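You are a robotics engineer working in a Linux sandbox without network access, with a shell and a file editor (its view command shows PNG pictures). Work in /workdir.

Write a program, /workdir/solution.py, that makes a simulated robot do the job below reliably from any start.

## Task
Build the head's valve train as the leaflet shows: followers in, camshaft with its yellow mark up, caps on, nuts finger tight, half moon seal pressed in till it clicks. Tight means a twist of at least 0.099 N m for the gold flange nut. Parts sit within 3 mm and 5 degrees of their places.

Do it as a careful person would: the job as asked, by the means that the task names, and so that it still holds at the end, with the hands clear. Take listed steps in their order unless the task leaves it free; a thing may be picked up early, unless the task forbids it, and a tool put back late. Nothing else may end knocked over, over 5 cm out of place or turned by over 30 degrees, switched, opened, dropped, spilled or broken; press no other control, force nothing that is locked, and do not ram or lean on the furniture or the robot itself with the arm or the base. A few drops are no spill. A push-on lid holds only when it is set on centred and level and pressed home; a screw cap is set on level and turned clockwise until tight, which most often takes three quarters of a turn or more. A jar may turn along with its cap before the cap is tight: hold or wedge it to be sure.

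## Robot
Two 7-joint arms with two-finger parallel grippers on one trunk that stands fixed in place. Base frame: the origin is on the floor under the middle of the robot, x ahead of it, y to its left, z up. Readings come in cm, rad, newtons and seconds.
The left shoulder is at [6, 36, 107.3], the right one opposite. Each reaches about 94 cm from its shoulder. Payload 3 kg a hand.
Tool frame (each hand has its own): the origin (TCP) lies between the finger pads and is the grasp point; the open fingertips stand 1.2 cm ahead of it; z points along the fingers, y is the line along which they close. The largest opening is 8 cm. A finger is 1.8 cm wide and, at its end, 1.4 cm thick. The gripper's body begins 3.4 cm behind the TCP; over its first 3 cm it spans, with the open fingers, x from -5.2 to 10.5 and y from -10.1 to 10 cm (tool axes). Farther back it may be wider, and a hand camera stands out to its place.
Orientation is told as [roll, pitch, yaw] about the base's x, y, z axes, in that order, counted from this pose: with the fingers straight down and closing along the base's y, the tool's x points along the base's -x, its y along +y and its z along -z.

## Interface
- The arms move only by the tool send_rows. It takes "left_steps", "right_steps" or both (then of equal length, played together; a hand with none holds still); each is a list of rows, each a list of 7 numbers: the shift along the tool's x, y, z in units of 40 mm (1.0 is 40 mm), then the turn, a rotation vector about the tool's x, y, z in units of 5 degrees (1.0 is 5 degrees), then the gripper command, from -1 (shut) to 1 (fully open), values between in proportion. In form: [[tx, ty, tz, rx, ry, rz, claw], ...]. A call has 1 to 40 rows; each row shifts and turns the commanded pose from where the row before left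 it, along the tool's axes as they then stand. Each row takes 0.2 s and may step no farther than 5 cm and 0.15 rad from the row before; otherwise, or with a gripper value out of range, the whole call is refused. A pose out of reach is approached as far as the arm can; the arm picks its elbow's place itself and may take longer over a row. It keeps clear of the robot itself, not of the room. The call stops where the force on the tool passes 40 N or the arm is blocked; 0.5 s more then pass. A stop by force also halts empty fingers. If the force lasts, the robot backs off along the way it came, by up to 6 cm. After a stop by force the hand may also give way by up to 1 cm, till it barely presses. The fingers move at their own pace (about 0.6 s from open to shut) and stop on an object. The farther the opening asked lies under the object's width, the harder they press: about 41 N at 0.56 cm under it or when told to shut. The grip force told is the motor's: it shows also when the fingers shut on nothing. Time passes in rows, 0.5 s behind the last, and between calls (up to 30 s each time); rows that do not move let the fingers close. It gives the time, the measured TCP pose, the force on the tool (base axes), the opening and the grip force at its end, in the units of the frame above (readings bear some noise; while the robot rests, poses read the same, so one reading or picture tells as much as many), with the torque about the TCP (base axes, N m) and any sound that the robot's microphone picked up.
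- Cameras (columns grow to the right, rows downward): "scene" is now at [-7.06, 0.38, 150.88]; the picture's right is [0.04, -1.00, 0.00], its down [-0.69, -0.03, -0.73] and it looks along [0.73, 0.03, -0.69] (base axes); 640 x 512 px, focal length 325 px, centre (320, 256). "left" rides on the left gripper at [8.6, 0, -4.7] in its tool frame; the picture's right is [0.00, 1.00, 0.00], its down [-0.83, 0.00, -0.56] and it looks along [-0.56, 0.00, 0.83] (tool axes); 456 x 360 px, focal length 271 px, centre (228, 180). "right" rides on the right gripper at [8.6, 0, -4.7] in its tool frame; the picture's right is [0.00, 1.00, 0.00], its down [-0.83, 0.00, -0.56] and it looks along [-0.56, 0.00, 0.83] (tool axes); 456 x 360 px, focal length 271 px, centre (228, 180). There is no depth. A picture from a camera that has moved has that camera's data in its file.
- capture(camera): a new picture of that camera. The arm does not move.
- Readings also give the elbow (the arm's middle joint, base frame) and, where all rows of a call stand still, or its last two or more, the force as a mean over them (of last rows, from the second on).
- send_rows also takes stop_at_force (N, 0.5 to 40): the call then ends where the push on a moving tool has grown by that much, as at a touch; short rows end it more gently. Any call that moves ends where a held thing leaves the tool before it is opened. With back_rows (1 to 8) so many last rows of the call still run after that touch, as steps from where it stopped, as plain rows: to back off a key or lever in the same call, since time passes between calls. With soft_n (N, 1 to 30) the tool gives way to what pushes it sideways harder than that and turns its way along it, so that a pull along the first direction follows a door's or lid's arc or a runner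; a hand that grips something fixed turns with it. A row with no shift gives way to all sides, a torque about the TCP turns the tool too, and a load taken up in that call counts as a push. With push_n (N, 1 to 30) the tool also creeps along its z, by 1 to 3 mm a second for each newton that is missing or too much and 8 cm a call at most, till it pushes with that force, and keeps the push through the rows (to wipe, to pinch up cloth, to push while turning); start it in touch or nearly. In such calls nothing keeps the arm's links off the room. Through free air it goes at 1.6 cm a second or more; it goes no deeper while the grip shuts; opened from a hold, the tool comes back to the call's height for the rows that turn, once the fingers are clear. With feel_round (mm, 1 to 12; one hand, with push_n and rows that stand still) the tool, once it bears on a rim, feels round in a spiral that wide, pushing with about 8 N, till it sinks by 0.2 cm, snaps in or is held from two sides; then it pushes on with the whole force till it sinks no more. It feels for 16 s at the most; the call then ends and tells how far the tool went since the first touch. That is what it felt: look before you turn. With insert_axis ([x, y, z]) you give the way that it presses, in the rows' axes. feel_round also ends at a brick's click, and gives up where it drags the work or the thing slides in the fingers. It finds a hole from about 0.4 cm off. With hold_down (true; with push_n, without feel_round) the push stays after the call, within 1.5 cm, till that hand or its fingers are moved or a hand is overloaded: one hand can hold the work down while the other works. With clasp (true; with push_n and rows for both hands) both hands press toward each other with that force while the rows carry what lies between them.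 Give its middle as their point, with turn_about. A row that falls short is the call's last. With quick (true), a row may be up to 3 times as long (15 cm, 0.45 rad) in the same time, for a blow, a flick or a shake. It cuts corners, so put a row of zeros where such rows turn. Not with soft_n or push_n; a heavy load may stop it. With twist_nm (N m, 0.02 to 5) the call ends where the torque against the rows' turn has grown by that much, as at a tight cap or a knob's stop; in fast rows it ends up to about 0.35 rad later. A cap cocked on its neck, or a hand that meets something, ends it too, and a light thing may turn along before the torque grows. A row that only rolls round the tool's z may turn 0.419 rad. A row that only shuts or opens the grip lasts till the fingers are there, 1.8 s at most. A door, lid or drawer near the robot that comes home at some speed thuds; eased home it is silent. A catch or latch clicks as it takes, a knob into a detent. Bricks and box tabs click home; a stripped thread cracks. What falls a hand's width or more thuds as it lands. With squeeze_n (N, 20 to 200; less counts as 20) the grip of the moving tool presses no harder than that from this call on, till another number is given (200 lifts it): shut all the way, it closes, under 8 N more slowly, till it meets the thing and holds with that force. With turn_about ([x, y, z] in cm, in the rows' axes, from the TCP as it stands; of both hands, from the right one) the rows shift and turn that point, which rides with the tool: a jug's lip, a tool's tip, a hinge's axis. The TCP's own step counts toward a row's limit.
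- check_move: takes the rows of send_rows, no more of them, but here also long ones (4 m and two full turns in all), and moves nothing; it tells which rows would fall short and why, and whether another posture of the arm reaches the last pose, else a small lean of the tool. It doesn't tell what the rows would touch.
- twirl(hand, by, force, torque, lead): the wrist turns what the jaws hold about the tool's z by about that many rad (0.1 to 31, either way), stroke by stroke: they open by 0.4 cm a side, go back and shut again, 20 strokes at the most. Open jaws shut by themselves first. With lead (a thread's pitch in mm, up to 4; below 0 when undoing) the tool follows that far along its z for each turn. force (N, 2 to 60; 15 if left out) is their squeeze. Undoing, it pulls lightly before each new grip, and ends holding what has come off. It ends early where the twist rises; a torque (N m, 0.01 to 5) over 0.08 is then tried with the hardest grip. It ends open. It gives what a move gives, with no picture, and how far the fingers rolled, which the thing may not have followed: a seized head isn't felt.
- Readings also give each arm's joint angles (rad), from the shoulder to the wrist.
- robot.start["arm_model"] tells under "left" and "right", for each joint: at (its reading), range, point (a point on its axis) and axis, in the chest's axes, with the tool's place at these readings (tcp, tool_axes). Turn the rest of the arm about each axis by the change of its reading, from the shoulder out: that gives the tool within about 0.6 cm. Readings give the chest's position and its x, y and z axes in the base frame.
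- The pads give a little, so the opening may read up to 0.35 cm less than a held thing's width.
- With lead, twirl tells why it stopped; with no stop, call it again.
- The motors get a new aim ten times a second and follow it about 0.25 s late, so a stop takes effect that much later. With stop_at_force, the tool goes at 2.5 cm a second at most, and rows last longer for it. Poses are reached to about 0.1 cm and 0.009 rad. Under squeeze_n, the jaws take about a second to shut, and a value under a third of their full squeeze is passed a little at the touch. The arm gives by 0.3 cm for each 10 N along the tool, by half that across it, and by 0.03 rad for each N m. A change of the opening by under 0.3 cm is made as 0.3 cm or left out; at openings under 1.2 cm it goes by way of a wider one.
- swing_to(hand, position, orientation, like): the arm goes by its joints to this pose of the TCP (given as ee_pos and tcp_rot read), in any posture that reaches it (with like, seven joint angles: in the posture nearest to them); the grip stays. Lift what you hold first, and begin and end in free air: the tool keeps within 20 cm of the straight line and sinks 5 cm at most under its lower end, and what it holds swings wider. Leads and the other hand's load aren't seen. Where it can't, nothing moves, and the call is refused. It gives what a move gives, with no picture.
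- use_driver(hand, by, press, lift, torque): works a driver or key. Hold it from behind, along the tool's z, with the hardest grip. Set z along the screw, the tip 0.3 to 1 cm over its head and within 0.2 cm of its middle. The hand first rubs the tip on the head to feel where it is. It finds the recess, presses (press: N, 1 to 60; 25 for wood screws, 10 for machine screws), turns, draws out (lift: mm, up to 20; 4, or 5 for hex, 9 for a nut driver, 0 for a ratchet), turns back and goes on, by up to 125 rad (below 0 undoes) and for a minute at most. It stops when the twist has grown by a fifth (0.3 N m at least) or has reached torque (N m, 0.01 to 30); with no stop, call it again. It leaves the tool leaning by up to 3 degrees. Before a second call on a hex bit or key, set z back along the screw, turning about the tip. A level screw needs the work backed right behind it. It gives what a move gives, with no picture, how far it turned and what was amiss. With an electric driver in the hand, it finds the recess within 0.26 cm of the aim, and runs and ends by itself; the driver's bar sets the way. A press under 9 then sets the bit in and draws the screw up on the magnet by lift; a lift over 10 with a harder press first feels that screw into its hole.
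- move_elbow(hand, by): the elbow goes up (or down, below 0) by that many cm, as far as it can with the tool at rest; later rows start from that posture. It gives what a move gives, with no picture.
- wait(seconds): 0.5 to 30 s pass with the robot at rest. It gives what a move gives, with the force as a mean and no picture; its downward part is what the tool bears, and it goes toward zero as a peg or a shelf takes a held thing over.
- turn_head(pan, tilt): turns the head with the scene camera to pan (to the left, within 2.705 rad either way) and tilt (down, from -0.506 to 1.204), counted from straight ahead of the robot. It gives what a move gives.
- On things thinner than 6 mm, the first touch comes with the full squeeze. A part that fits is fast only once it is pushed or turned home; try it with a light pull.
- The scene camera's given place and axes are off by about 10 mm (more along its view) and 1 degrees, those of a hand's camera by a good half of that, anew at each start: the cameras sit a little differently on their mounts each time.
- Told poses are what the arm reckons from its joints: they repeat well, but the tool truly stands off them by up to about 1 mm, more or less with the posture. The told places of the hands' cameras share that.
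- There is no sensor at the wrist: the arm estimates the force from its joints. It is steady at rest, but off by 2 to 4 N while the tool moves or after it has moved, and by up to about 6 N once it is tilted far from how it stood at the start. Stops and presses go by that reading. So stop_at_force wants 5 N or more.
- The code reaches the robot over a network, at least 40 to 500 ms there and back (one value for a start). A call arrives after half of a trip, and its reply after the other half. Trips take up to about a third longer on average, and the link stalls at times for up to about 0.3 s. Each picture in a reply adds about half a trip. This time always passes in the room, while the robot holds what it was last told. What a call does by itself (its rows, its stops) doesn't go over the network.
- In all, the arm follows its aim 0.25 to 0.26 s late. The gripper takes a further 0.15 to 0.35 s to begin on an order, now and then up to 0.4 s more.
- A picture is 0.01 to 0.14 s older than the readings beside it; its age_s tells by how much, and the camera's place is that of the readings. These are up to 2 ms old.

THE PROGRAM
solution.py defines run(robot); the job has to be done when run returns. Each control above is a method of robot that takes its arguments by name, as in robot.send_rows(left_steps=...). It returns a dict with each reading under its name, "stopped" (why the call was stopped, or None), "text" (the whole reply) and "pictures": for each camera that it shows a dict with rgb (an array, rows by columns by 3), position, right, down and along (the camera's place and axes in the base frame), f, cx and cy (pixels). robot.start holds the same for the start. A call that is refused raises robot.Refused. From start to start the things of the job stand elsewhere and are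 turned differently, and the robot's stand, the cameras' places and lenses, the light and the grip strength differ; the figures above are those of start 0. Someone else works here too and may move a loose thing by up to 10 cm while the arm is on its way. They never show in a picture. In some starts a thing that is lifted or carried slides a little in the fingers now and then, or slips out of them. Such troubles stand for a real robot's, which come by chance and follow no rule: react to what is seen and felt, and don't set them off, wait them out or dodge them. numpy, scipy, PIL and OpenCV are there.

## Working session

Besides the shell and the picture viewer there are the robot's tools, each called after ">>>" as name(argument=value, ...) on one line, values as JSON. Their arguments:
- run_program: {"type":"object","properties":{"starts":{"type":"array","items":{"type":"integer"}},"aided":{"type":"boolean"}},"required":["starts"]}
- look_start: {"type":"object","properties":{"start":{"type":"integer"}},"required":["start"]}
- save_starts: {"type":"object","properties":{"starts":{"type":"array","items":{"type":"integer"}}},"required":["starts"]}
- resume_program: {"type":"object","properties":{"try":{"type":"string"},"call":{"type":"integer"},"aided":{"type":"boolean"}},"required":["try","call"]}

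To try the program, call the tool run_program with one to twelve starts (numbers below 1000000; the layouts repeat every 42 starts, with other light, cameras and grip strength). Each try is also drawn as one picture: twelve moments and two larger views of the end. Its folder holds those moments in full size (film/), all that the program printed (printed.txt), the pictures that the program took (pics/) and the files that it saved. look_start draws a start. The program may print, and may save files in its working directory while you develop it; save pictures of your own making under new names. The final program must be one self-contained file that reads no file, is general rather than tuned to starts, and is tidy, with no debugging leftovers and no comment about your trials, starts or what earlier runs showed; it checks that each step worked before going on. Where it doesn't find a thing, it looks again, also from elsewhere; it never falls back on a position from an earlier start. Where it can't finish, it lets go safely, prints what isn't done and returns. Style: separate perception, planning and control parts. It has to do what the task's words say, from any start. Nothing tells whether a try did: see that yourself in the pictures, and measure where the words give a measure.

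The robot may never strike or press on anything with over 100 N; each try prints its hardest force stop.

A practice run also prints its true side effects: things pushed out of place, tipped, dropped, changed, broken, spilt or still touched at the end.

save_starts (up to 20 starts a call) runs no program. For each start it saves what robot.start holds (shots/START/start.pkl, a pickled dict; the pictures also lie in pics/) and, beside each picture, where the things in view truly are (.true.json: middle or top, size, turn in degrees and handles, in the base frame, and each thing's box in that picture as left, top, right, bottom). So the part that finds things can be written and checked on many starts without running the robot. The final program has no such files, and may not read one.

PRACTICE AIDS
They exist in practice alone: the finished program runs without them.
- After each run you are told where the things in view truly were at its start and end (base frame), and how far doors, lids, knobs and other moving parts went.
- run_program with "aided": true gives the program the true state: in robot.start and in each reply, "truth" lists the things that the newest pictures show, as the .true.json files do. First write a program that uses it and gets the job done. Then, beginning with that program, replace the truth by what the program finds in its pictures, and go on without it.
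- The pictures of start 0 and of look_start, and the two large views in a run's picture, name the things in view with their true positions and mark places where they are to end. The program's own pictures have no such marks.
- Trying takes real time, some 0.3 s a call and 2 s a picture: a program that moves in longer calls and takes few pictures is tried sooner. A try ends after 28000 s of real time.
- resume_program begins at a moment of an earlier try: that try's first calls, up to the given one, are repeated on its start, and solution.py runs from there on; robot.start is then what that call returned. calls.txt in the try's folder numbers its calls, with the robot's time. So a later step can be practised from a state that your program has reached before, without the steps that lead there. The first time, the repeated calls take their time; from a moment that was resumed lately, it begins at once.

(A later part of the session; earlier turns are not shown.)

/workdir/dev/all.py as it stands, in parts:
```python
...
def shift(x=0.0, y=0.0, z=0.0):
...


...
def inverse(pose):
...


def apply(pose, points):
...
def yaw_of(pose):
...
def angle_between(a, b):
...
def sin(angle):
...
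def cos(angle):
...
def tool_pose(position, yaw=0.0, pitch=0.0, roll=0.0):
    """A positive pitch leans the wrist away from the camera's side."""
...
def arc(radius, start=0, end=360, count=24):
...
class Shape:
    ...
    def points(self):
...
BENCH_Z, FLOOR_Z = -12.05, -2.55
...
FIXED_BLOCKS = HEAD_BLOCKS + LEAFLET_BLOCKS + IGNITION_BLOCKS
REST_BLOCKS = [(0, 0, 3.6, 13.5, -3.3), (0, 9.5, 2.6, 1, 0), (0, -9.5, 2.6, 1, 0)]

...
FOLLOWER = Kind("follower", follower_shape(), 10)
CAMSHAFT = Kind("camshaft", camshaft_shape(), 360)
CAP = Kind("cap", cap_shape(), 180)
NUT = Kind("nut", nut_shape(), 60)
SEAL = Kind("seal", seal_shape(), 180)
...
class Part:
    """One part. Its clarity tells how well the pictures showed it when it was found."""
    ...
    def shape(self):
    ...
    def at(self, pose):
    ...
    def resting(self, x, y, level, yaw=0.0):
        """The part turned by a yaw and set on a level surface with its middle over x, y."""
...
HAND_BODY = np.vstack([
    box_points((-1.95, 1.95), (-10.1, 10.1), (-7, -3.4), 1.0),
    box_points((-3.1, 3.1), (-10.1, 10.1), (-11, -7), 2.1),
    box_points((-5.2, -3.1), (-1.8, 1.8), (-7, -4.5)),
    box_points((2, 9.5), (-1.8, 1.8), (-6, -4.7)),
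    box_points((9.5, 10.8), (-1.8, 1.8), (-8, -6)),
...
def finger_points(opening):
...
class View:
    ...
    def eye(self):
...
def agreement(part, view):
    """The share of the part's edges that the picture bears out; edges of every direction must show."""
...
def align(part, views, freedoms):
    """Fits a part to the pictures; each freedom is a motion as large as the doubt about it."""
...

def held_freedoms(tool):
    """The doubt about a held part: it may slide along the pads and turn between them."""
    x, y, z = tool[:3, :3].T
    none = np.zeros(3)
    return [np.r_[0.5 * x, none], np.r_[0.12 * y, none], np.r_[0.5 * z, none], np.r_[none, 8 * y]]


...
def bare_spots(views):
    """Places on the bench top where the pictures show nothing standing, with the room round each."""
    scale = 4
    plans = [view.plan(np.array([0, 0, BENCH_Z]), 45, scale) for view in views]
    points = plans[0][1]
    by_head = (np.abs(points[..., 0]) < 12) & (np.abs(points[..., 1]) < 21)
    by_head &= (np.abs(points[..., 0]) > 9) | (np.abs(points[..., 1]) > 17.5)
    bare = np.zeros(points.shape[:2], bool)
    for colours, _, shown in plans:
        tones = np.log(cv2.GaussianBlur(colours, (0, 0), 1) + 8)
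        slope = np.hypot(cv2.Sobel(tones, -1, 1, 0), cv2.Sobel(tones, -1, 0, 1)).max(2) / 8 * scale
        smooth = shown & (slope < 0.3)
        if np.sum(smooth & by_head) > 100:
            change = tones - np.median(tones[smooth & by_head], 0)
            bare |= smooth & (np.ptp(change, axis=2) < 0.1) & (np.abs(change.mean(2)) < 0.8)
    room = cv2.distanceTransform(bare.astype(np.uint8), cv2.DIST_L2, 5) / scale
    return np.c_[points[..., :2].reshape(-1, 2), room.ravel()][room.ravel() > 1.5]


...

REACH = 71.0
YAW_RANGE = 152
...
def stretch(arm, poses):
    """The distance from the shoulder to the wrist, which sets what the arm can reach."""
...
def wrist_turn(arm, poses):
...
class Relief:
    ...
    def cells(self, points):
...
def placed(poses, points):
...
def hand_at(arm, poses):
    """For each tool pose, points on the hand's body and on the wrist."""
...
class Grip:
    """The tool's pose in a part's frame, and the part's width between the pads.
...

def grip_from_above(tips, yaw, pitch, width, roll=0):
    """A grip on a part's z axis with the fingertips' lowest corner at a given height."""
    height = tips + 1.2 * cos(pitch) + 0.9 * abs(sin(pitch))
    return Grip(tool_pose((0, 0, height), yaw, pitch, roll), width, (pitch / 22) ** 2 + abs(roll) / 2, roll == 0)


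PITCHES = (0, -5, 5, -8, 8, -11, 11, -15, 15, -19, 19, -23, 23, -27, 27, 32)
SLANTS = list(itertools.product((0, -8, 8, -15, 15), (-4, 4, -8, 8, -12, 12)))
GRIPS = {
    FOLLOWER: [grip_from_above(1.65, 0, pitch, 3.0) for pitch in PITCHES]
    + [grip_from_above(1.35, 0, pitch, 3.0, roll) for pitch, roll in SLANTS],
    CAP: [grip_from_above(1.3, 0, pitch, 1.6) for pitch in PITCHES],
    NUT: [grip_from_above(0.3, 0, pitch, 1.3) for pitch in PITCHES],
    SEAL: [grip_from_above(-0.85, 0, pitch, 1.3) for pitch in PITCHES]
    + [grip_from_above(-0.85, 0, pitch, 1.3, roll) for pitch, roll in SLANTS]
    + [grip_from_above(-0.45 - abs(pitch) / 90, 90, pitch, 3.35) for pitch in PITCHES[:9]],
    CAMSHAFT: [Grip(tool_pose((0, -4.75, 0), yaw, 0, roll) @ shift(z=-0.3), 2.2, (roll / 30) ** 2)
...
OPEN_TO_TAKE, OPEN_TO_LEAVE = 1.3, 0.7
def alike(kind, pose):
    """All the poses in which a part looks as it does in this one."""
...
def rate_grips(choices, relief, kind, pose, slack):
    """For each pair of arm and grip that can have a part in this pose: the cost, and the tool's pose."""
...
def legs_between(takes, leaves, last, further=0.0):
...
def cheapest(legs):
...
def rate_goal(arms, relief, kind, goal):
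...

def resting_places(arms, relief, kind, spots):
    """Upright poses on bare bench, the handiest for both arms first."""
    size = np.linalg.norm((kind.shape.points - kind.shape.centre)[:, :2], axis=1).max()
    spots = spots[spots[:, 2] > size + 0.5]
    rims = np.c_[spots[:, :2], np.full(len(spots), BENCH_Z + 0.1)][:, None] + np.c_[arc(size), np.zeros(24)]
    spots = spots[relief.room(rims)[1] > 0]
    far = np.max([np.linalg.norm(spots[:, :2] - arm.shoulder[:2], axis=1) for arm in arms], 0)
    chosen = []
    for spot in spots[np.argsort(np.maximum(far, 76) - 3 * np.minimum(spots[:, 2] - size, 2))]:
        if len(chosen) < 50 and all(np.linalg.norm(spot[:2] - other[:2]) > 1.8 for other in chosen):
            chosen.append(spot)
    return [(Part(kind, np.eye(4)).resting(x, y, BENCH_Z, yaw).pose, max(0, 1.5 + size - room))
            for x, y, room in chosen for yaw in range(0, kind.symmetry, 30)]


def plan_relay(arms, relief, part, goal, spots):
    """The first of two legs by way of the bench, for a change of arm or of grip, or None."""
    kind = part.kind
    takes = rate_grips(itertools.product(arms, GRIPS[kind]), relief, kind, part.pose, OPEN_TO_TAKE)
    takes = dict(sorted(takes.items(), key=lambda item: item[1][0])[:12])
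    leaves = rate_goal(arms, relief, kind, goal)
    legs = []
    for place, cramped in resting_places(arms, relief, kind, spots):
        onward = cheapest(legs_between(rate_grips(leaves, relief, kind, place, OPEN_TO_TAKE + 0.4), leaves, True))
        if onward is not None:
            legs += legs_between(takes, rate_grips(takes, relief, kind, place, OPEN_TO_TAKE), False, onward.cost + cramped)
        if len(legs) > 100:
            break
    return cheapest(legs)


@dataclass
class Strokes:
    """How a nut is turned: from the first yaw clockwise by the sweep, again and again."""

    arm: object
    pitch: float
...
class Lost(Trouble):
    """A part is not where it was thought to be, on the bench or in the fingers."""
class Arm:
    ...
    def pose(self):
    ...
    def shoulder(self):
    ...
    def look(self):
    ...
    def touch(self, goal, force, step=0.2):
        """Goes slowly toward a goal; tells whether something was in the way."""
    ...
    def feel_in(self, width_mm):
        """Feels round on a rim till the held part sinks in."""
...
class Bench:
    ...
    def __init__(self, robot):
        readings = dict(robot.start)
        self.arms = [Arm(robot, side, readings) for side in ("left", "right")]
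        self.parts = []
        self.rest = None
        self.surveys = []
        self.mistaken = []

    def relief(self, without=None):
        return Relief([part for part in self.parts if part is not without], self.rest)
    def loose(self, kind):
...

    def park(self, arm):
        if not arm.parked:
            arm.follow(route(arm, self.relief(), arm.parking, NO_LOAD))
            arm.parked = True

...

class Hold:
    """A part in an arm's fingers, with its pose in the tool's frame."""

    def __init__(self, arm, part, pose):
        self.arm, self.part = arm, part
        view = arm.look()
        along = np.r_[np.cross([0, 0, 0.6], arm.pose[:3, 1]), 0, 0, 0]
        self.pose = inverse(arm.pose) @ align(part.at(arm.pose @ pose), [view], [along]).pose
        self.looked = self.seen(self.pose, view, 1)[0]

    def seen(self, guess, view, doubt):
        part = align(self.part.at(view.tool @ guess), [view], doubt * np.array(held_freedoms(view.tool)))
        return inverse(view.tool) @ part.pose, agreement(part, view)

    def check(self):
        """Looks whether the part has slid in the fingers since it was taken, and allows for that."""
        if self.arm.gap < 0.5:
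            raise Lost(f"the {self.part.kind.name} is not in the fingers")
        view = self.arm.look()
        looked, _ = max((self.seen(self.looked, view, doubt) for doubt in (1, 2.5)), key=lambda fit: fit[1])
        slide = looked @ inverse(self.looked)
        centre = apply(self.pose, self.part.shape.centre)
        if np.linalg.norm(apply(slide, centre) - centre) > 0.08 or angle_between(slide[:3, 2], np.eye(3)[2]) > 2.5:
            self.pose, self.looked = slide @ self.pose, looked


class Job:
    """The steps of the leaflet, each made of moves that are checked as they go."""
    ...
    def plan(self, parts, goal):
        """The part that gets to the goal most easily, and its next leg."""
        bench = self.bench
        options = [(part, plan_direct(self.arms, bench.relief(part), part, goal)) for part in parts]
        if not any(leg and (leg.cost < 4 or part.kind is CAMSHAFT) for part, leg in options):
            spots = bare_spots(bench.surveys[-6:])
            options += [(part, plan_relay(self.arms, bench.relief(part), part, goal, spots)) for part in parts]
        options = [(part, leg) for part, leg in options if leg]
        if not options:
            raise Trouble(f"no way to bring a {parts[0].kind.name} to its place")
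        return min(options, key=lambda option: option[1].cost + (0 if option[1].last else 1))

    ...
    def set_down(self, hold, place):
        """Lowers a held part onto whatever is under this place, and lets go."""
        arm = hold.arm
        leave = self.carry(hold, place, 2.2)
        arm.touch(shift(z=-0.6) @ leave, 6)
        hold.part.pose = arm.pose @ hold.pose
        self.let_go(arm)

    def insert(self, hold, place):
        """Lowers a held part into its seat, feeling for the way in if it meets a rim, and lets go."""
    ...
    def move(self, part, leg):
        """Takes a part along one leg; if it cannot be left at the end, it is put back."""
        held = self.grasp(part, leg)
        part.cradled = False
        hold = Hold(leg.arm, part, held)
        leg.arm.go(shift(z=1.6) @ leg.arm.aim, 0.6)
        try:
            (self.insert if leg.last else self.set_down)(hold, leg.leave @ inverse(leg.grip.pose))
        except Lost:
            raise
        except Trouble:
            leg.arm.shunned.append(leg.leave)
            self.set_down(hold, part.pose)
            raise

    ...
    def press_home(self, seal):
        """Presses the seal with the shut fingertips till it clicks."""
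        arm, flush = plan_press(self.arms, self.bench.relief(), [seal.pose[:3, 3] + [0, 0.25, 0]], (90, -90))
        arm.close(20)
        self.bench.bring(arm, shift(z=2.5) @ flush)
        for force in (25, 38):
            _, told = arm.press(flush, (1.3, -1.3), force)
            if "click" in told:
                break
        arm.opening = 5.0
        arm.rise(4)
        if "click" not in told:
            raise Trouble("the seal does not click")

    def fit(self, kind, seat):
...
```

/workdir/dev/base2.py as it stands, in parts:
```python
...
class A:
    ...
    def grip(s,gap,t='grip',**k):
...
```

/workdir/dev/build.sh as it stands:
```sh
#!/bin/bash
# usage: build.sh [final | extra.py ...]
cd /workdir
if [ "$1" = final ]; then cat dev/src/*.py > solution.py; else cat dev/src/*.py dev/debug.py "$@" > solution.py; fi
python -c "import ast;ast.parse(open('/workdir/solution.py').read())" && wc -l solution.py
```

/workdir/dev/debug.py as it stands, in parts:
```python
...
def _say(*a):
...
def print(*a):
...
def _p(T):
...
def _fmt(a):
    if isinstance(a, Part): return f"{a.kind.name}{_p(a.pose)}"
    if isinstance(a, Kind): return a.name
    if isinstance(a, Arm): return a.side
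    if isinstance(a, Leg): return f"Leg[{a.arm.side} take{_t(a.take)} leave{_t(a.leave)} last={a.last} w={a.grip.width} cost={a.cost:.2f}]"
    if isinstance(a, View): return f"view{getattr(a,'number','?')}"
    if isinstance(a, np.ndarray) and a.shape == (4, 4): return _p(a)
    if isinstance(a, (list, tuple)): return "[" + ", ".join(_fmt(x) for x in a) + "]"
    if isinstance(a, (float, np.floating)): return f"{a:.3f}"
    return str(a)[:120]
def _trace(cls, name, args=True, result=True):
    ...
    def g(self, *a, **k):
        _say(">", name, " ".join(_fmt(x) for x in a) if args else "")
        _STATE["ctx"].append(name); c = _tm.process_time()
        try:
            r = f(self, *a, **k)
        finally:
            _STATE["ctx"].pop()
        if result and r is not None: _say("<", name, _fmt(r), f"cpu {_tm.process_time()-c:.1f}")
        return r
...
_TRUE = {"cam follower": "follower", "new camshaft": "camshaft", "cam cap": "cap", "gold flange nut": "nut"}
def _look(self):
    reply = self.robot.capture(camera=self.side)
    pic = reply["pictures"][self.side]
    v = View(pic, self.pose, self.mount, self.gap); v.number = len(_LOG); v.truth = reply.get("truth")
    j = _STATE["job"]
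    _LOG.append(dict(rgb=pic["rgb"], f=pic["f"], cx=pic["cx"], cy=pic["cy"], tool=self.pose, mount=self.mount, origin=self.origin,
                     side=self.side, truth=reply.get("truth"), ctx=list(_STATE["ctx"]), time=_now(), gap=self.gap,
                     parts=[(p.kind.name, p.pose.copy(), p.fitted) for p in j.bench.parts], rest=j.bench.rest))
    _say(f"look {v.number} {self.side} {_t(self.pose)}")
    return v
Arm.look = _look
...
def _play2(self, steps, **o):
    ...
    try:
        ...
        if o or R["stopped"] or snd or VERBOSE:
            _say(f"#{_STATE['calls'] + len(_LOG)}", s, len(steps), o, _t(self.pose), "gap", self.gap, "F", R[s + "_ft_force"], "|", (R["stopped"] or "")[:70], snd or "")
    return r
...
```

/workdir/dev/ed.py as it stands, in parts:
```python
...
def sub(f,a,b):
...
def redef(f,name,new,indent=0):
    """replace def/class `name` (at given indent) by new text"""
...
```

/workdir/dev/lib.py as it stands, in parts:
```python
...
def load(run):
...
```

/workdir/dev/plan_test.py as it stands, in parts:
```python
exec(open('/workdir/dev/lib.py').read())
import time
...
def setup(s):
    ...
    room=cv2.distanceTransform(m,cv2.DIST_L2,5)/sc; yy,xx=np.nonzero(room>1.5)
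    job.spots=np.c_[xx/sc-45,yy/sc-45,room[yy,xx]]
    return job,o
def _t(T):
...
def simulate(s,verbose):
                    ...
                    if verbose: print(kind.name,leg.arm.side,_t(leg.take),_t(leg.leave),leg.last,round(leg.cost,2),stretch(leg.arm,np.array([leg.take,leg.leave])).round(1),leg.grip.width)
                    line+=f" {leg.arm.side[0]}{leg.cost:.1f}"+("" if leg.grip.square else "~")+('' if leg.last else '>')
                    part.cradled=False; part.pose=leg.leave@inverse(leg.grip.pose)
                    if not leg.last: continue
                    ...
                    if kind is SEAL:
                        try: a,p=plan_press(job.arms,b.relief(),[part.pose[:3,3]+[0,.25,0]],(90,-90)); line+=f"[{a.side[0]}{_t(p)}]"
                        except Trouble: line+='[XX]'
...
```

View /workdir/view/a.png

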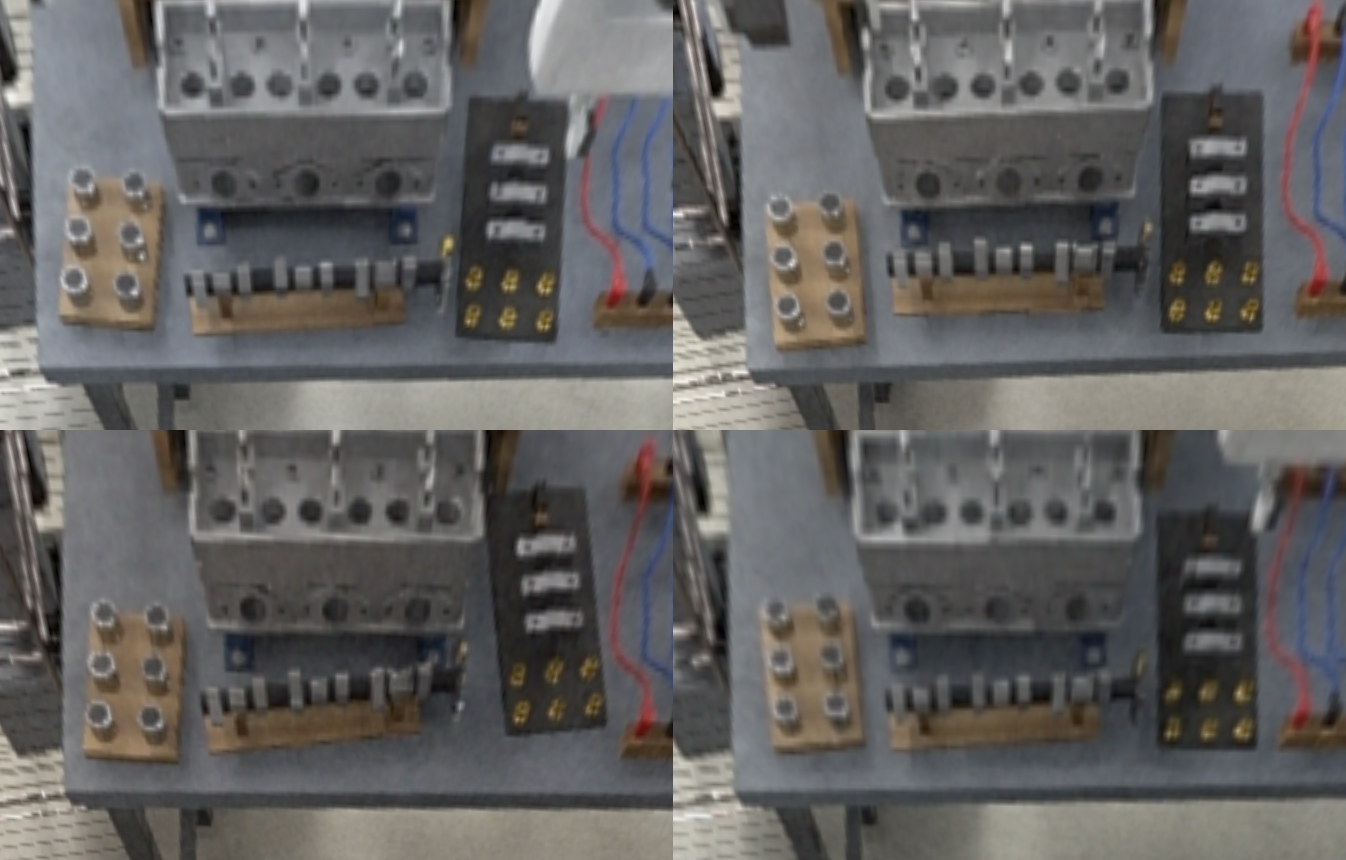

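```bash
cd /workdir; python - <<'E'
import sys; sys.path.insert(0,'/workdir/dev')
from ed import *
sub('e_','SLANTS = list(itertools.product((0, -8, 8, -15, 15), (-4, 4, -8, 8, -12, 12)))','SLANTS = [(pitch, roll) for pitch in (0, -8, 8, -15, 15) for roll in range(-21, 22, 3) if roll]')
sub('e_','''    + [grip_from_above(-0.45 - abs(pitch) / 90, 90, pitch, 3.35) for pitch in PITCHES[:9]],''',
'''    + [grip_from_above(-0.45 - abs(pitch) / 90, 90, pitch, 3.35, aside=aside) for pitch in PITCHES[:9] for aside in (-0.15, 0.15)],''')
redef('e_','grip_from_above','''
def grip_from_above(tips, yaw, pitch, width, roll=0, aside=0.0):
    """A grip on a part's z axis, or aside from it along y, with the fingertips' lowest corner at a given height."""
    height = tips + 1.2 * cos(pitch) + 0.9 * abs(sin(pitch))
    return Grip(tool_pose((0, aside, height), yaw, pitch, roll), width, (pitch / 22) ** 2 + abs(roll) / 2, roll == 0)
''')
redef('e_','resting_places','''
def resting_places(arms, relief, kind, spots):
    """Upright poses on spots of (x, y, level, room), each with a cost; the handiest for both arms come first."""
    size = np.linalg.norm((kind.shape.points - kind.shape.centre)[:, :2], axis=1).max()
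    spots = spots[spots[:, 3] > size + 0.5]
    spots = spots[relief.room(spots[:, None, :3] + np.c_[arc(size), np.full(24, 0.1)])[1] > 0]
    far = np.max([np.linalg.norm(spots[:, :2] - arm.shoulder[:2], axis=1) for arm in arms], 0)
    chosen = []
    for spot in spots[np.argsort(np.maximum(far, 76) - 4 * np.minimum(spots[:, 3] - size, 2))]:
        if len(chosen) < 50 and all(np.linalg.norm(spot[:2] - other[:2]) > 1.8 for other in chosen):
            chosen.append(spot)
    return [(Part(kind, np.eye(4)).resting(x, y, level, yaw).pose, max(0, 2 + size - room))
            for x, y, level, room in chosen for yaw in range(0, kind.symmetry, 30)]
''')
sub('e_','if len(legs) > 100:','if len(legs) > 150:')
sub('d_','''    """Places on the bench top where the pictures show nothing standing, with the room round each."""''',
'''    """Rows of x, y, level and the room round it for places where the pictures show bare bench."""''')
sub('d_','return np.c_[points[..., :2].reshape(-1, 2), room.ravel()][room.ravel() > 1.5]','return np.c_[points[room > 1.5], room[room > 1.5]]')
sub('g_','''    def park(self, arm):''','''    def spots(self, kind):
        """Where a part may be set down: on bare bench, on the camshaft's empty rest, or where its like has stood."""
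        spots = [[*part.centre[:2], part.foot, 3.3] for part in self.taken if part.kind is kind]
        if self.rest is not None and not self.loose(CAMSHAFT):
            spots += [[*apply(self.rest, [0, y, REST_PLATE]), 4.5] for y in (0, -3, 3)]
        return np.vstack([*spots, bare_spots(self.surveys[-6:])])

    def park(self, arm):''')
sub('g_','''        self.mistaken = []
''','''        self.mistaken = []
        self.taken = []
''')
sub('b_','REST_BLOCKS = [(0, 0, 3.6, 13.5, -3.3),','REST_PLATE = -3.3\nREST_BLOCKS = [(0, 0, 3.6, 13.5, REST_PLATE),')
sub('g_','spots = bare_spots(bench.surveys[-6:])','spots = bench.spots(parts[0].kind)')
sub('g_','''        part.cradled = False
''','''        if part.kind is FOLLOWER and part.upright:
            self.bench.taken.append(part.at(part.pose))
        part.cradled = False
''')
sub('g_','[seal.pose[:3, 3] + [0, 0.25, 0]], (90, -90))','[seal.pose[:3, 3] + [0, 0.6, 0]], (0, 180))')
sub('g_','''        arm.touch(shift(z=-0.6) @ leave, 6)
        hold.part.pose''','''        arm.touch(shift(z=-0.6) @ leave, 6)
        if hold.part.kind is FOLLOWER and arm.pose[2, 3] > leave[2, 3] + 0.2:
            arm.feel_in(3)
        hold.part.pose''')
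redef('c_','held_freedoms','''
def held_freedoms(tool):
    """The doubt about a held part: it may sink between the pads and turn between them."""
    across, none = tool[:3, 1], np.zeros(3)
    return np.array([[0, 0, 0.5, 0, 0, 0], np.r_[0.12 * across, none], np.r_[none, 8 * across]])
''')
redef('g_','Hold','''
class Hold:
    """A part in an arm's fingers, with its pose in the tool's frame."""

    def __init__(self, arm, part, pose):
        self.arm, self.part, self.pose = arm, part, pose
        self.looked = self.seen(self.pose, arm.look(), 1)[0]

    def seen(self, guess, view, doubt):
        part = align(self.part.at(view.tool @ guess), [view], doubt * held_freedoms(view.tool))
        return inverse(view.tool) @ part.pose, agreement(part, view)

    def check(self):
        """Looks whether the part has slid in the fingers since it was taken, and allows for that."""
        if self.arm.gap < 0.5:
            raise Lost(f"the {self.part.kind.name} is not in the fingers")
        view = self.arm.look()
        looked, _ = max((self.seen(self.looked, view, doubt) for doubt in (1, 2.5)), key=lambda fit: fit[1])
        slide = looked @ inverse(self.looked)
        centre = apply(self.pose, self.part.shape.centre)
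        if np.linalg.norm(apply(slide, centre) - centre) > 0.15 or angle_between(slide[:3, 2], np.eye(3)[2]) > 4:
            self.pose, self.looked = slide @ self.pose, looked
''')
E
python - <<'E'
s=open('/workdir/dev/plan_test.py').read()
s=s.replace("job.spots=np.c_[xx/sc-45,yy/sc-45,room[yy,xx]]","job.spots=np.c_[xx/sc-45,yy/sc-45,0*xx+BENCH_Z,room[yy,xx]]")
s=s.replace("                    part.cradled=False;","                    if kind is FOLLOWER: b.taken.append(part.at(part.pose))\n                    part.cradled=False;")
s=s.replace("[0,.25,0]],(90,-90))","[0,.6,0]],(0,180))")
s=s.replace('''("" if leg.grip.square else "~")''','''("" if leg.grip.square else "~"+_t(leg.take))''')
open('/workdir/dev/plan_test.py','w').write(s)
E
time (python dev/plan_test.py 0 6 8 11 12 14 > /tmp/p1 & python dev/plan_test.py 18 20 21 26 39 7 > /tmp/p2; wait); cat /tmp/p1 /tmp/p2 | sed 's/| nut[^|]*|/|/' | cut -c1-220; grep -h -o "nut[^|]*XX[^|]*" /tmp/p1 /tmp/p2
```

```text
0 fol r0.7 l1.4> r0.4 l0.9> r0.7 l1.1 l0.8 l0.3 | cam r1.4 | cap r0.5 r2.4 r0.2 | sea r5.5~(6.7 -27.2|88 0 -6)> l0.1[XX]
6 fol r0.7 r2.2 l0.4> r0.1 l1.2> r0.3 l2.2> r0.4 l4.4~(3.6 27.3|85 -0 -3)> l1.1 | cam r0.3 | cap r0.2 r0.5 r0.2 | sea r8.6~(8.4 -25.1|92 -8 -12)> l0.5[XX]
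8 fol r1.2 l0.4> r0.4 l0.7> r0.7 l1.8 l1.7 l0.8 | cam l1.4 | cap r0.5 r2.4 r0.5 | sea r10.6~(8.8 -24.2|94 -15 -15)> l0.2[XX]
11 fol r0.1 r0.5 r2.0 l0.3> r0.3 l0.5> r0.4 l1.9 | cam r0.9 | cap r0.2 r0.5 r0.4 | sea r13.0~(10.4 -25.5|93 0 -18)> l0.6[XX]
12 fol r0.3 l0.7> r0.5 l0.9> r0.7 l1.1 l0.8 l0.3 | cam l1.7 | cap r0.5 r2.3 r0.7 | sea XX
14 fol r0.7 l0.2> r0.1 l0.7> r0.1 l1.2> r0.3 l1.8> r0.4 XX | cam r0.3 | cap r0.2 r0.5 r0.2 | sea r6.3~(7.7 -25.9|89 -0 -9)> l0.5[XX]
18 fol r0.3 l1.4> r1.2 l1.0> r0.7 l1.2 l1.0 l0.8 | cam r0.3 | cap r0.5 r2.4 r0.2 | sea r3.5~(5.9 -26.4|86 -15 -3)> l0.1[XX]
20 fol r0.1 r0.6 l0.8> r0.1 l1.3> r0.1 XX XX | cam r1.5 | cap r0.2 r0.2 r0.2 | sea r12.7~(9.3 -24.9|88 -0 -18)> r0.3[XX]
21 fol r0.3 l1.2> r1.0 l1.0> r0.8 l1.1 l0.8 l0.3 | cam l1.4 | cap r0.5 r2.4 r0.5 | sea XX
26 fol r0.9 l0.9> r0.4 l0.9> r0.7 l1.1 l1.7 l0.6 | cam l2.2 | cap r0.5 r2.4 r1.4 | sea r11.8~(9.0 -23.0|90 -15 -15)> l0.1[XX]
39 fol r0.1 l1.0> r0.7 l0.9> r0.7 l1.1 l0.8 l0.2 | cam r1.4 | cap r0.5 r2.4 r0.2 | sea XX
7 fol l1.9> r0.8 l0.8 l0.7 l0.2 l0.4 l0.3 | cam r1.4 | cap l2.4 r1.4> l0.3 r0.5 | sea r5.5~(5.1 -26.3|89 -8 -6)> l0.2[XX]Traceback (most recent call last):
  File "<stdin>", line 55, in <module>
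  File "/workdir/dev/ed.py", line 9, in redef
    idx=[i for i,l in enumerate(L) if re.match(pad+r'(def|class) '+name+r'\b',l)]; assert len(idx)==1,(name,idx)
                                                                                          ^^^^^^^^^^^
AssertionError: ('held_freedoms', [])

real	1m54.869s
user	3m32.165s
sys	0m0.850s
```

```bash
cd /workdir; python - <<'E'
import sys; sys.path.insert(0,'/workdir/dev')
from ed import *
redef('d_','held_freedoms','''
def held_freedoms(tool):
    """The doubt about a held part: it may sink between the pads and turn between them."""
    across, none = tool[:3, 1], np.zeros(3)
    return np.array([[0, 0, 0.5, 0, 0, 0], np.r_[0.12 * across, none], np.r_[none, 8 * across]])
''')
redef('g_','Hold','''
class Hold:
    """A part in an arm's fingers, with its pose in the tool's frame."""

    def __init__(self, arm, part, pose):
        self.arm, self.part, self.pose = arm, part, pose
        self.looked = self.seen(self.pose, arm.look(), 1)[0]

    def seen(self, guess, view, doubt):
        part = align(self.part.at(view.tool @ guess), [view], doubt * held_freedoms(view.tool))
        return inverse(view.tool) @ part.pose, agreement(part, view)

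    def check(self):
        """Looks whether the part has slid in the fingers since it was taken, and allows for that."""
        if self.arm.gap < 0.5:
            raise Lost(f"the {self.part.kind.name} is not in the fingers")
        view = self.arm.look()
        looked, _ = max((self.seen(self.looked, view, doubt) for doubt in (1, 2.5)), key=lambda fit: fit[1])
        slide = looked @ inverse(self.looked)
        centre = apply(self.pose, self.part.shape.centre)
        if np.linalg.norm(apply(slide, centre) - centre) > 0.15 or angle_between(slide[:3, 2], np.eye(3)[2]) > 4:
            self.pose, self.looked = slide @ self.pose, looked
''')
E
cat > /tmp/t1.py <<'E'
exec(open('/workdir/dev/plan_test.py').read().split("if __name__")[0])
def why(job,part,kind,pose,slack,n=5):
  rel=job.bench.relief(part); out=[]
  for arm in job.arms:
    for g in GRIPS[kind]:
        poses=alike(kind,pose)@g.pose
        st=stretch(arm,poses); tr=wrist_turn(arm,poses)
        if st.min()>74: continue
        H=hand_at(arm,poses)
        br=rel.room(H[:,:len(HAND_BODY)])[0]; wr=rel.room(H[:,len(HAND_BODY):])[0]; fr=rel.room(placed(poses,finger_points(g.width+slack)))[0]
        sc=np.minimum.reduce([71-st,(152-np.abs(tr))/10,br,wr,fr,H[...,2].min(1)-BENCH_Z-1.6]); i=sc.argmax()
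        c=rel.cells(H[i]); k=(H[i,:,2]-rel.tight[c[:,1],c[:,0]]).argmin()
        out.append((sc[i],f"{arm.side} {g.width} {_t(poses[i])} st {st[i]:.1f} turn {tr[i]:.0f} body {br[i]:.2f} at {H[i,k].round(1)} {HAND_BODY[min(k,len(HAND_BODY)-1)].round(1)} fing {fr[i]:.2f} low {H[i,:,2].min()-BENCH_Z:.1f}"))
  for sc,t in sorted(out,reverse=True)[:n]: print(round(sc,2),t)
if __name__=='__main__':
  for s in (14,20):
    job,o=setup(s); b=job.bench; al=b.loose(FOLLOWER)
    for p in sorted(al,key=lambda p:-p.pose[0,3])[:2]:
        b.parts=[p]; print(s,p.pose[:2,3]); why(job,p,FOLLOWER,p.pose,1.3,3)
  for s in (12,21,39):
    job,o=setup(s); b=job.bench; b.parts=[job.seal,Part(CAMSHAFT,np.eye(4),fitted=True)]; print(s,job.seal.pose[:3,3],yaw_of(job.seal.pose))
    why(job,job.seal,SEAL,job.seal.pose,1.3,3)
E
python /tmp/t1.py
```

```text
14 [ 4.36 25.3 ]
1.83 left 3.0 (4.4 25.3|-43 -15 9) st 67.8 turn 18 body 1.99 at [-1.6 15.7  2. ] [ -4.8  -9.5 -11. ] fing 1.83 low 5.0
1.76 left 3.0 (4.4 25.3|-63 -8 9) st 69.2 turn -2 body 5.15 at [-6.  22.5 -6.9] [  2.  -10.1  -3.4] fing 1.81 low 5.2
1.66 left 3.0 (4.4 25.3|-53 -15 12) st 67.4 turn 8 body 4.42 at [-5.4 20.7 -7.6] [  2.  -10.1  -3.4] fing 1.66 low 4.4
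14 [ 2.96 19.3 ]
-1.65 left 3.0 (3.0 19.3|-73 -27 0) st 69.1 turn -8 body -1.65 at [ 0.3 36.2 14.8] [  4.8   2.4 -28. ] fing 2.65 low 4.0
-1.99 left 3.0 (3.0 19.3|107 27 -0) st 69.1 turn 172 body -1.65 at [ 2.6 36.9 14.8] [ -4.8  -4.8 -28. ] fing 2.65 low 5.8
-2.28 left 3.0 (3.0 19.3|-103 -15 21) st 67.3 turn -38 body -2.28 at [ 2.2 15.6 -2.3] [-5.2  1.8 -4.5] fing 1.20 low 2.8
20 [ 4.56 26.5 ]
-0.3 left 3.0 (4.6 26.5|-52 -8 18) st 71.3 turn 14 body 3.50 at [-4.3 15.6  3.5] [ -4.8  -9.5 -15. ] fing 1.32 low 3.5
-0.43 left 3.0 (4.6 26.5|138 15 -21) st 70.2 turn -156 body -0.43 at [-1.9 15.1 -0.4] [  4.8   9.5 -11. ] fing 1.20 low 2.8
-0.43 left 3.0 (4.6 26.5|-42 -15 21) st 70.2 turn 24 body -0.43 at [-1.9 15.1 -0.4] [ -4.8  -9.5 -11. ] fing 1.20 low 2.8
20 [ 4.36 20.3 ]
-1.91 left 3.0 (4.4 20.3|-82 -15 21) st 71.2 turn -12 body -1.91 at [10.8 20.9 -1.9] [-2.   8.2 -3.4] fing 1.20 low 2.8
-2.05 left 3.0 (4.4 20.3|-132 -0 21) st 72.4 turn -62 body -2.05 at [11.1 16.9 -2.1] [ 2.   9.1 -3.4] fing 1.16 low 3.1
-2.13 right 3.0 (4.4 20.3|-82 -15 21) st 73.1 turn -151 body -1.91 at [10.8 20.9 -1.9] [-2.   8.2 -3.4] fing 1.20 low 2.8
12 [ 10.718 -25.138  -9.47 ] 94.96974072811031
-0.03 right 1.3 (10.7 -25.1|95 -8 -21) st 71.0 turn 43 body 2.33 at [  0.3 -27.9  -9.7] [ 2.  10.1 -3.4] fing 0.85 low 2.3
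-0.06 right 1.3 (10.7 -25.1|95 0 -21) st 71.1 turn 43 body 2.48 at [  0.3 -28.   -9.6] [ 2.  10.1 -3.4] fing 0.84 low 2.5
-0.09 right 1.3 (10.7 -25.1|95 -15 -21) st 71.1 turn 43 body 2.19 at [  0.3 -27.8  -9.9] [ 2.  10.1 -3.4] fing 0.87 low 2.2
21 [ 10.254 -24.738  -9.47 ] 91.86767883943418
0.5 right 1.3 (10.3 -24.7|92 -15 -21) st 70.5 turn 40 body 2.19 at [ -0.3 -26.9  -9.9] [ 2.  10.1 -3.4] fing 0.87 low 2.2
0.5 right 1.3 (10.3 -24.7|-88 15 21) st 70.5 turn -140 body 2.19 at [ -0.3 -26.9  -9.9] [ -2.  -10.1  -3.4] fing 0.87 low 2.2
0.46 right 1.3 (10.3 -24.7|92 -8 -21) st 70.5 turn 40 body 2.33 at [ -0.3 -27.   -9.7] [ 2.  10.1 -3.4] fing 0.85 low 2.3
39 [  5.957 -25.741  -9.47 ] 88.75463573323164
1.34 right 1.3 (6.0 -25.7|89 -15 -9) st 69.0 turn 37 body 4.33 at [ -4.6 -27.9  -7.7] [ 2.  10.1 -3.4] fing 1.34 low 4.3
1.33 right 1.3 (6.0 -25.7|89 -8 -9) st 69.1 turn 37 body 4.53 at [ -4.6 -27.7  -7.5] [ 2.  10.1 -3.4] fing 1.33 low 4.5
1.32 right 1.3 (6.0 -25.7|89 -0 -9) st 69.4 turn 37 body 2.86 at [ 11.4 -21.1   2.9] [ -4.8  -7.1 -11. ] fing 1.32 low 4.7
```

```bash
cd /workdir; python - <<'E'
import sys; sys.path.insert(0,'/workdir/dev')
from ed import *
sub('e_','SLANTS = [(pitch, roll) for pitch in (0, -8, 8, -15, 15) for roll in range(-21, 22, 3) if roll]','SLANTS = [(pitch, roll) for pitch in range(-24, 25, 6) for roll in range(-21, 22, 3) if roll]')
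sub('e_','REACH = 71.0','REACH = 71.2')
redef('e_','plan_relay','''
def plan_relay(arms, relief, part, goal, spots):
    """A leg to a place on the bench from where another arm or another grip does better, or None."""
    kind = part.kind
    for square in (True, False):
        choices = itertools.product(arms, [grip for grip in GRIPS[kind] if grip.square == square])
        takes = rate_grips(choices, relief, kind, part.pose, OPEN_TO_TAKE)
        if takes:
            break
    takes = dict(sorted(takes.items(), key=lambda item: item[1][0])[:12])
    leaves = rate_goal(arms, relief, kind, goal)
    legs = []
    for place, cramped in resting_places(arms, relief, kind, spots) if takes and leaves else []:
        onward = cheapest(legs_between(rate_grips(leaves, relief, kind, place, OPEN_TO_TAKE + 0.4), leaves, True))
        if onward or np.linalg.norm(place[:2, 3] - part.pose[:2, 3]) > 5:
            further = cramped + (onward.cost if onward else 20)
            legs += legs_between(takes, rate_grips(takes, relief, kind, place, OPEN_TO_TAKE), False, further)
        if sum(leg.cost < 20 for leg in legs) > 150:
            break
    return cheapest(legs)
''')
redef('g_','spots','''
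    def spots(self, kind):
        """Where a part may be set down: on bare bench, on the camshaft's empty rest, or where parts have stood."""
        spots = [[*part.centre[:2], part.foot, 3.5] for part in self.taken if (part.kind is FOLLOWER) == (kind is FOLLOWER)]
        if self.rest is not None and not self.loose(CAMSHAFT):
            spots += [[*apply(self.rest, [x, y, REST_PLATE]), 4.5 + x / 2] for x in (0, -1.9) for y in (0, -3, 3)]
        return np.vstack([*spots, bare_spots(self.surveys[-6:])])
''',4)
sub('g_','if part.kind is FOLLOWER and part.upright:','if part.kind in (FOLLOWER, CAP, NUT) and part.upright:')
sub('g_','[0, 0.6, 0]], (0, 180))','[0, 0.7, 0]], (0, 180))')
E
sed -i 's/if kind is FOLLOWER: b.taken/if kind in (FOLLOWER,CAP,NUT): b.taken/; s/\[0,.6,0\]/[0,.7,0]/' dev/plan_test.py
sed -i 's/("" if leg.grip.square else "~"+_t(leg.take))/("" if leg.grip.square else "~"+_t(leg.take)+_t(leg.leave))/' dev/plan_test.py
time (python dev/plan_test.py 0 6 11 12 14 > /tmp/p1 & python dev/plan_test.py 20 21 26 39 7 > /tmp/p2; wait); cat /tmp/p1 /tmp/p2 | sed 's/| cam.*| sea/| sea/' | cut -c1-250; grep -h -o "nut[^|]*XX[^|]*" /tmp/p1 /tmp/p2
```

```text
0 fol r0.7 l1.4> r0.4 l0.7> r0.7 l1.1 l0.8 l0.3 | sea r4.9~(6.7 -27.2|88 -6 -6)(-16.9 4.4|60 -6 -6)> l0.1[l(-0.0 15.8|0 -0 0)]
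6 fol r0.7 r2.2 l0.4> r0.1 l1.2> r0.3 l2.2> r0.4 l4.3~(3.6 27.3|85 -0 -3)(-16.8 20.0|-70 -0 -3)> l0.9 | sea r8.5~(8.4 -25.1|92 -6 -12)(-19.0 26.0|30 -6 -12)> l0.5[l(-0.0 15.8|0 -0 0)]
11 fol r0.1 r0.5 r2.0 l0.3> r0.3 l0.5> r0.4 l1.9 | sea r13.0~(10.4 -25.5|93 -6 -18)(-16.8 2.8|60 -6 -18)> l0.6[l(-0.0 15.8|0 -0 0)]
12 fol r0.3 l0.7> r0.5 l0.7> r0.7 l1.1 l0.8 l0.3 | sea r14.6~(10.7 -25.1|95 0 -21)(-17.3 4.8|90 0 -21)> l0.2[l(-0.0 15.8|0 -0 0)]
14 fol r0.7 l0.2> r0.1 l0.7> r0.1 l1.2> r0.3 l1.8> r0.4 l5.1~(3.0 19.3|-73 -24 3)(-8.7 22.0|-80 -24 3)> l0.9 | sea r6.3~(7.7 -25.9|89 -0 -9)(-17.2 24.5|30 -0 -9)> l0.5[l(-0.0 15.8|0 -0 0)]
20 fol r0.1 r0.6 l0.8> r0.1 l1.3> r0.1 l10.6~(4.6 26.5|-42 -12 15)(-7.6 20.8|-80 -12 15)> r0.3 l13.8~(4.4 20.3|-82 -24 18)(-19.8 20.8|-80 -24 18)> r0.2 | sea r11.1~(9.3 -24.9|88 0 -15)(-15.2 25.0|150 -0 -15)> r0.3[r(-0.0 15.8|0 -0 0)]
21 fol r0.3 l1.0> r1.0 l0.8> r0.8 l1.1 l0.8 l0.3 | sea r12.9~(10.3 -24.7|92 -12 -18)(-16.6 4.0|60 -12 -18)> l0.1[l(-0.0 15.8|0 -0 0)]
26 fol r0.9 l0.9> r0.4 l0.7> r0.7 l1.1 l1.7 l0.6 | sea r10.9~(9.0 -23.0|90 -18 -15)(-16.0 5.4|60 -18 -15)> l0.1[l(-0.0 15.8|0 -0 0)]
39 fol r0.1 l0.8> r0.7 l0.7> r0.7 l1.1 l0.8 l0.2 | sea r3.0~(6.0 -25.7|89 -6 -3)(-18.8 -20.7|30 -6 -3)> l0.3[l(-0.0 15.8|0 -0 0)]
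7 fol l1.9> r0.8 l0.8 l0.7 l0.2 l0.4 l0.3 | sea r4.5~(5.1 -26.3|89 -18 -3)(-17.6 2.7|60 -18 -3)> l0.1[l(-0.0 15.8|0 -0 0)]
real	1m1.252s
user	1m57.789s
sys	0m0.442s
```

```bash
cd /workdir; cat > dev/x_skip.py <<'E'
Job.run_down = lambda self, nut: None
E
python - <<'E'
s=open('/workdir/dev/debug.py').read()
s=s.replace('''    _say(f"look {v.number} {self.side} {_t(self.pose)}")
''','''    near = ""
    if v.truth:
        tcp = (self.origin @ self.pose)[:3, 3]
        ts = [t for t in v.truth if t["name"] in _TRUE]
        if ts:
            t = min(ts, key=lambda t: np.linalg.norm(t["centre"] - tcp))
            if np.linalg.norm(t["centre"] - tcp) < 12:
                near = f"true {_TRUE[t['name']]} head {apply(inverse(self.origin), t['centre'])} tool {apply(inverse(self.origin @ self.pose), t['centre'])} yaw {t.get('yaw')}"
    _say(f"look {v.number} {self.side} {_t(self.pose)}", near)
''')
s=s.replace('''    if isinstance(a, View)''','''    if isinstance(a, Hold): return "hold" + _p(a.pose)
    if isinstance(a, str): return a[:20].replace("\\n", " ")
    if isinstance(a, View)''')
s=s.replace('''_say(">", name, " ".join(_fmt(x) for x in a) if args else "")''','''_say(">", name, " ".join(_fmt(x) for x in a) if args and name not in ("plan", "grasp", "seen") else "") if name not in ("plan", "seen") else None''')
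s=s.replace('''s, len(steps), o, _t(self.pose)''','''s, len(steps), {k: v for k, v in o.items() if k != "insert_axis"}, _t(self.pose)''')
s=s.replace('''(R["stopped"] or "")[:70]''','''(R["stopped"] or "").replace("the force on the tool changed by as much as was asked", "TOUCH").replace("stopped in ", "")[:150]''')
open('/workdir/dev/debug.py','w').write(s)
E
dev/build.sh dev/x_skip.py; python - <<'E'
import json,glob
f=sorted(glob.glob('/workdir/shots/0/pics/*.true.json'))[0]
print(json.load(open(f))['things'][:2])
E
```

```text
1687 solution.py
[{'name': 'cam follower', 'centre': [65.1, 27.5, 74.3], 'size': [3.0, 3.0, 2.6], 'yaw': -95.0, 'tilt': 0, 'foot_top_z': [73.0, 75.6], 'box': [310, 37, 343, 69]}, {'name': 'cam follower', 'centre': [64.6, 21.3, 74.3], 'size': [3.0, 3.0, 2.6], 'yaw': -95.0, 'tilt': 0, 'foot_top_z': [73.0, 75.6], 'box': [258, 32, 287, 64]}]
```

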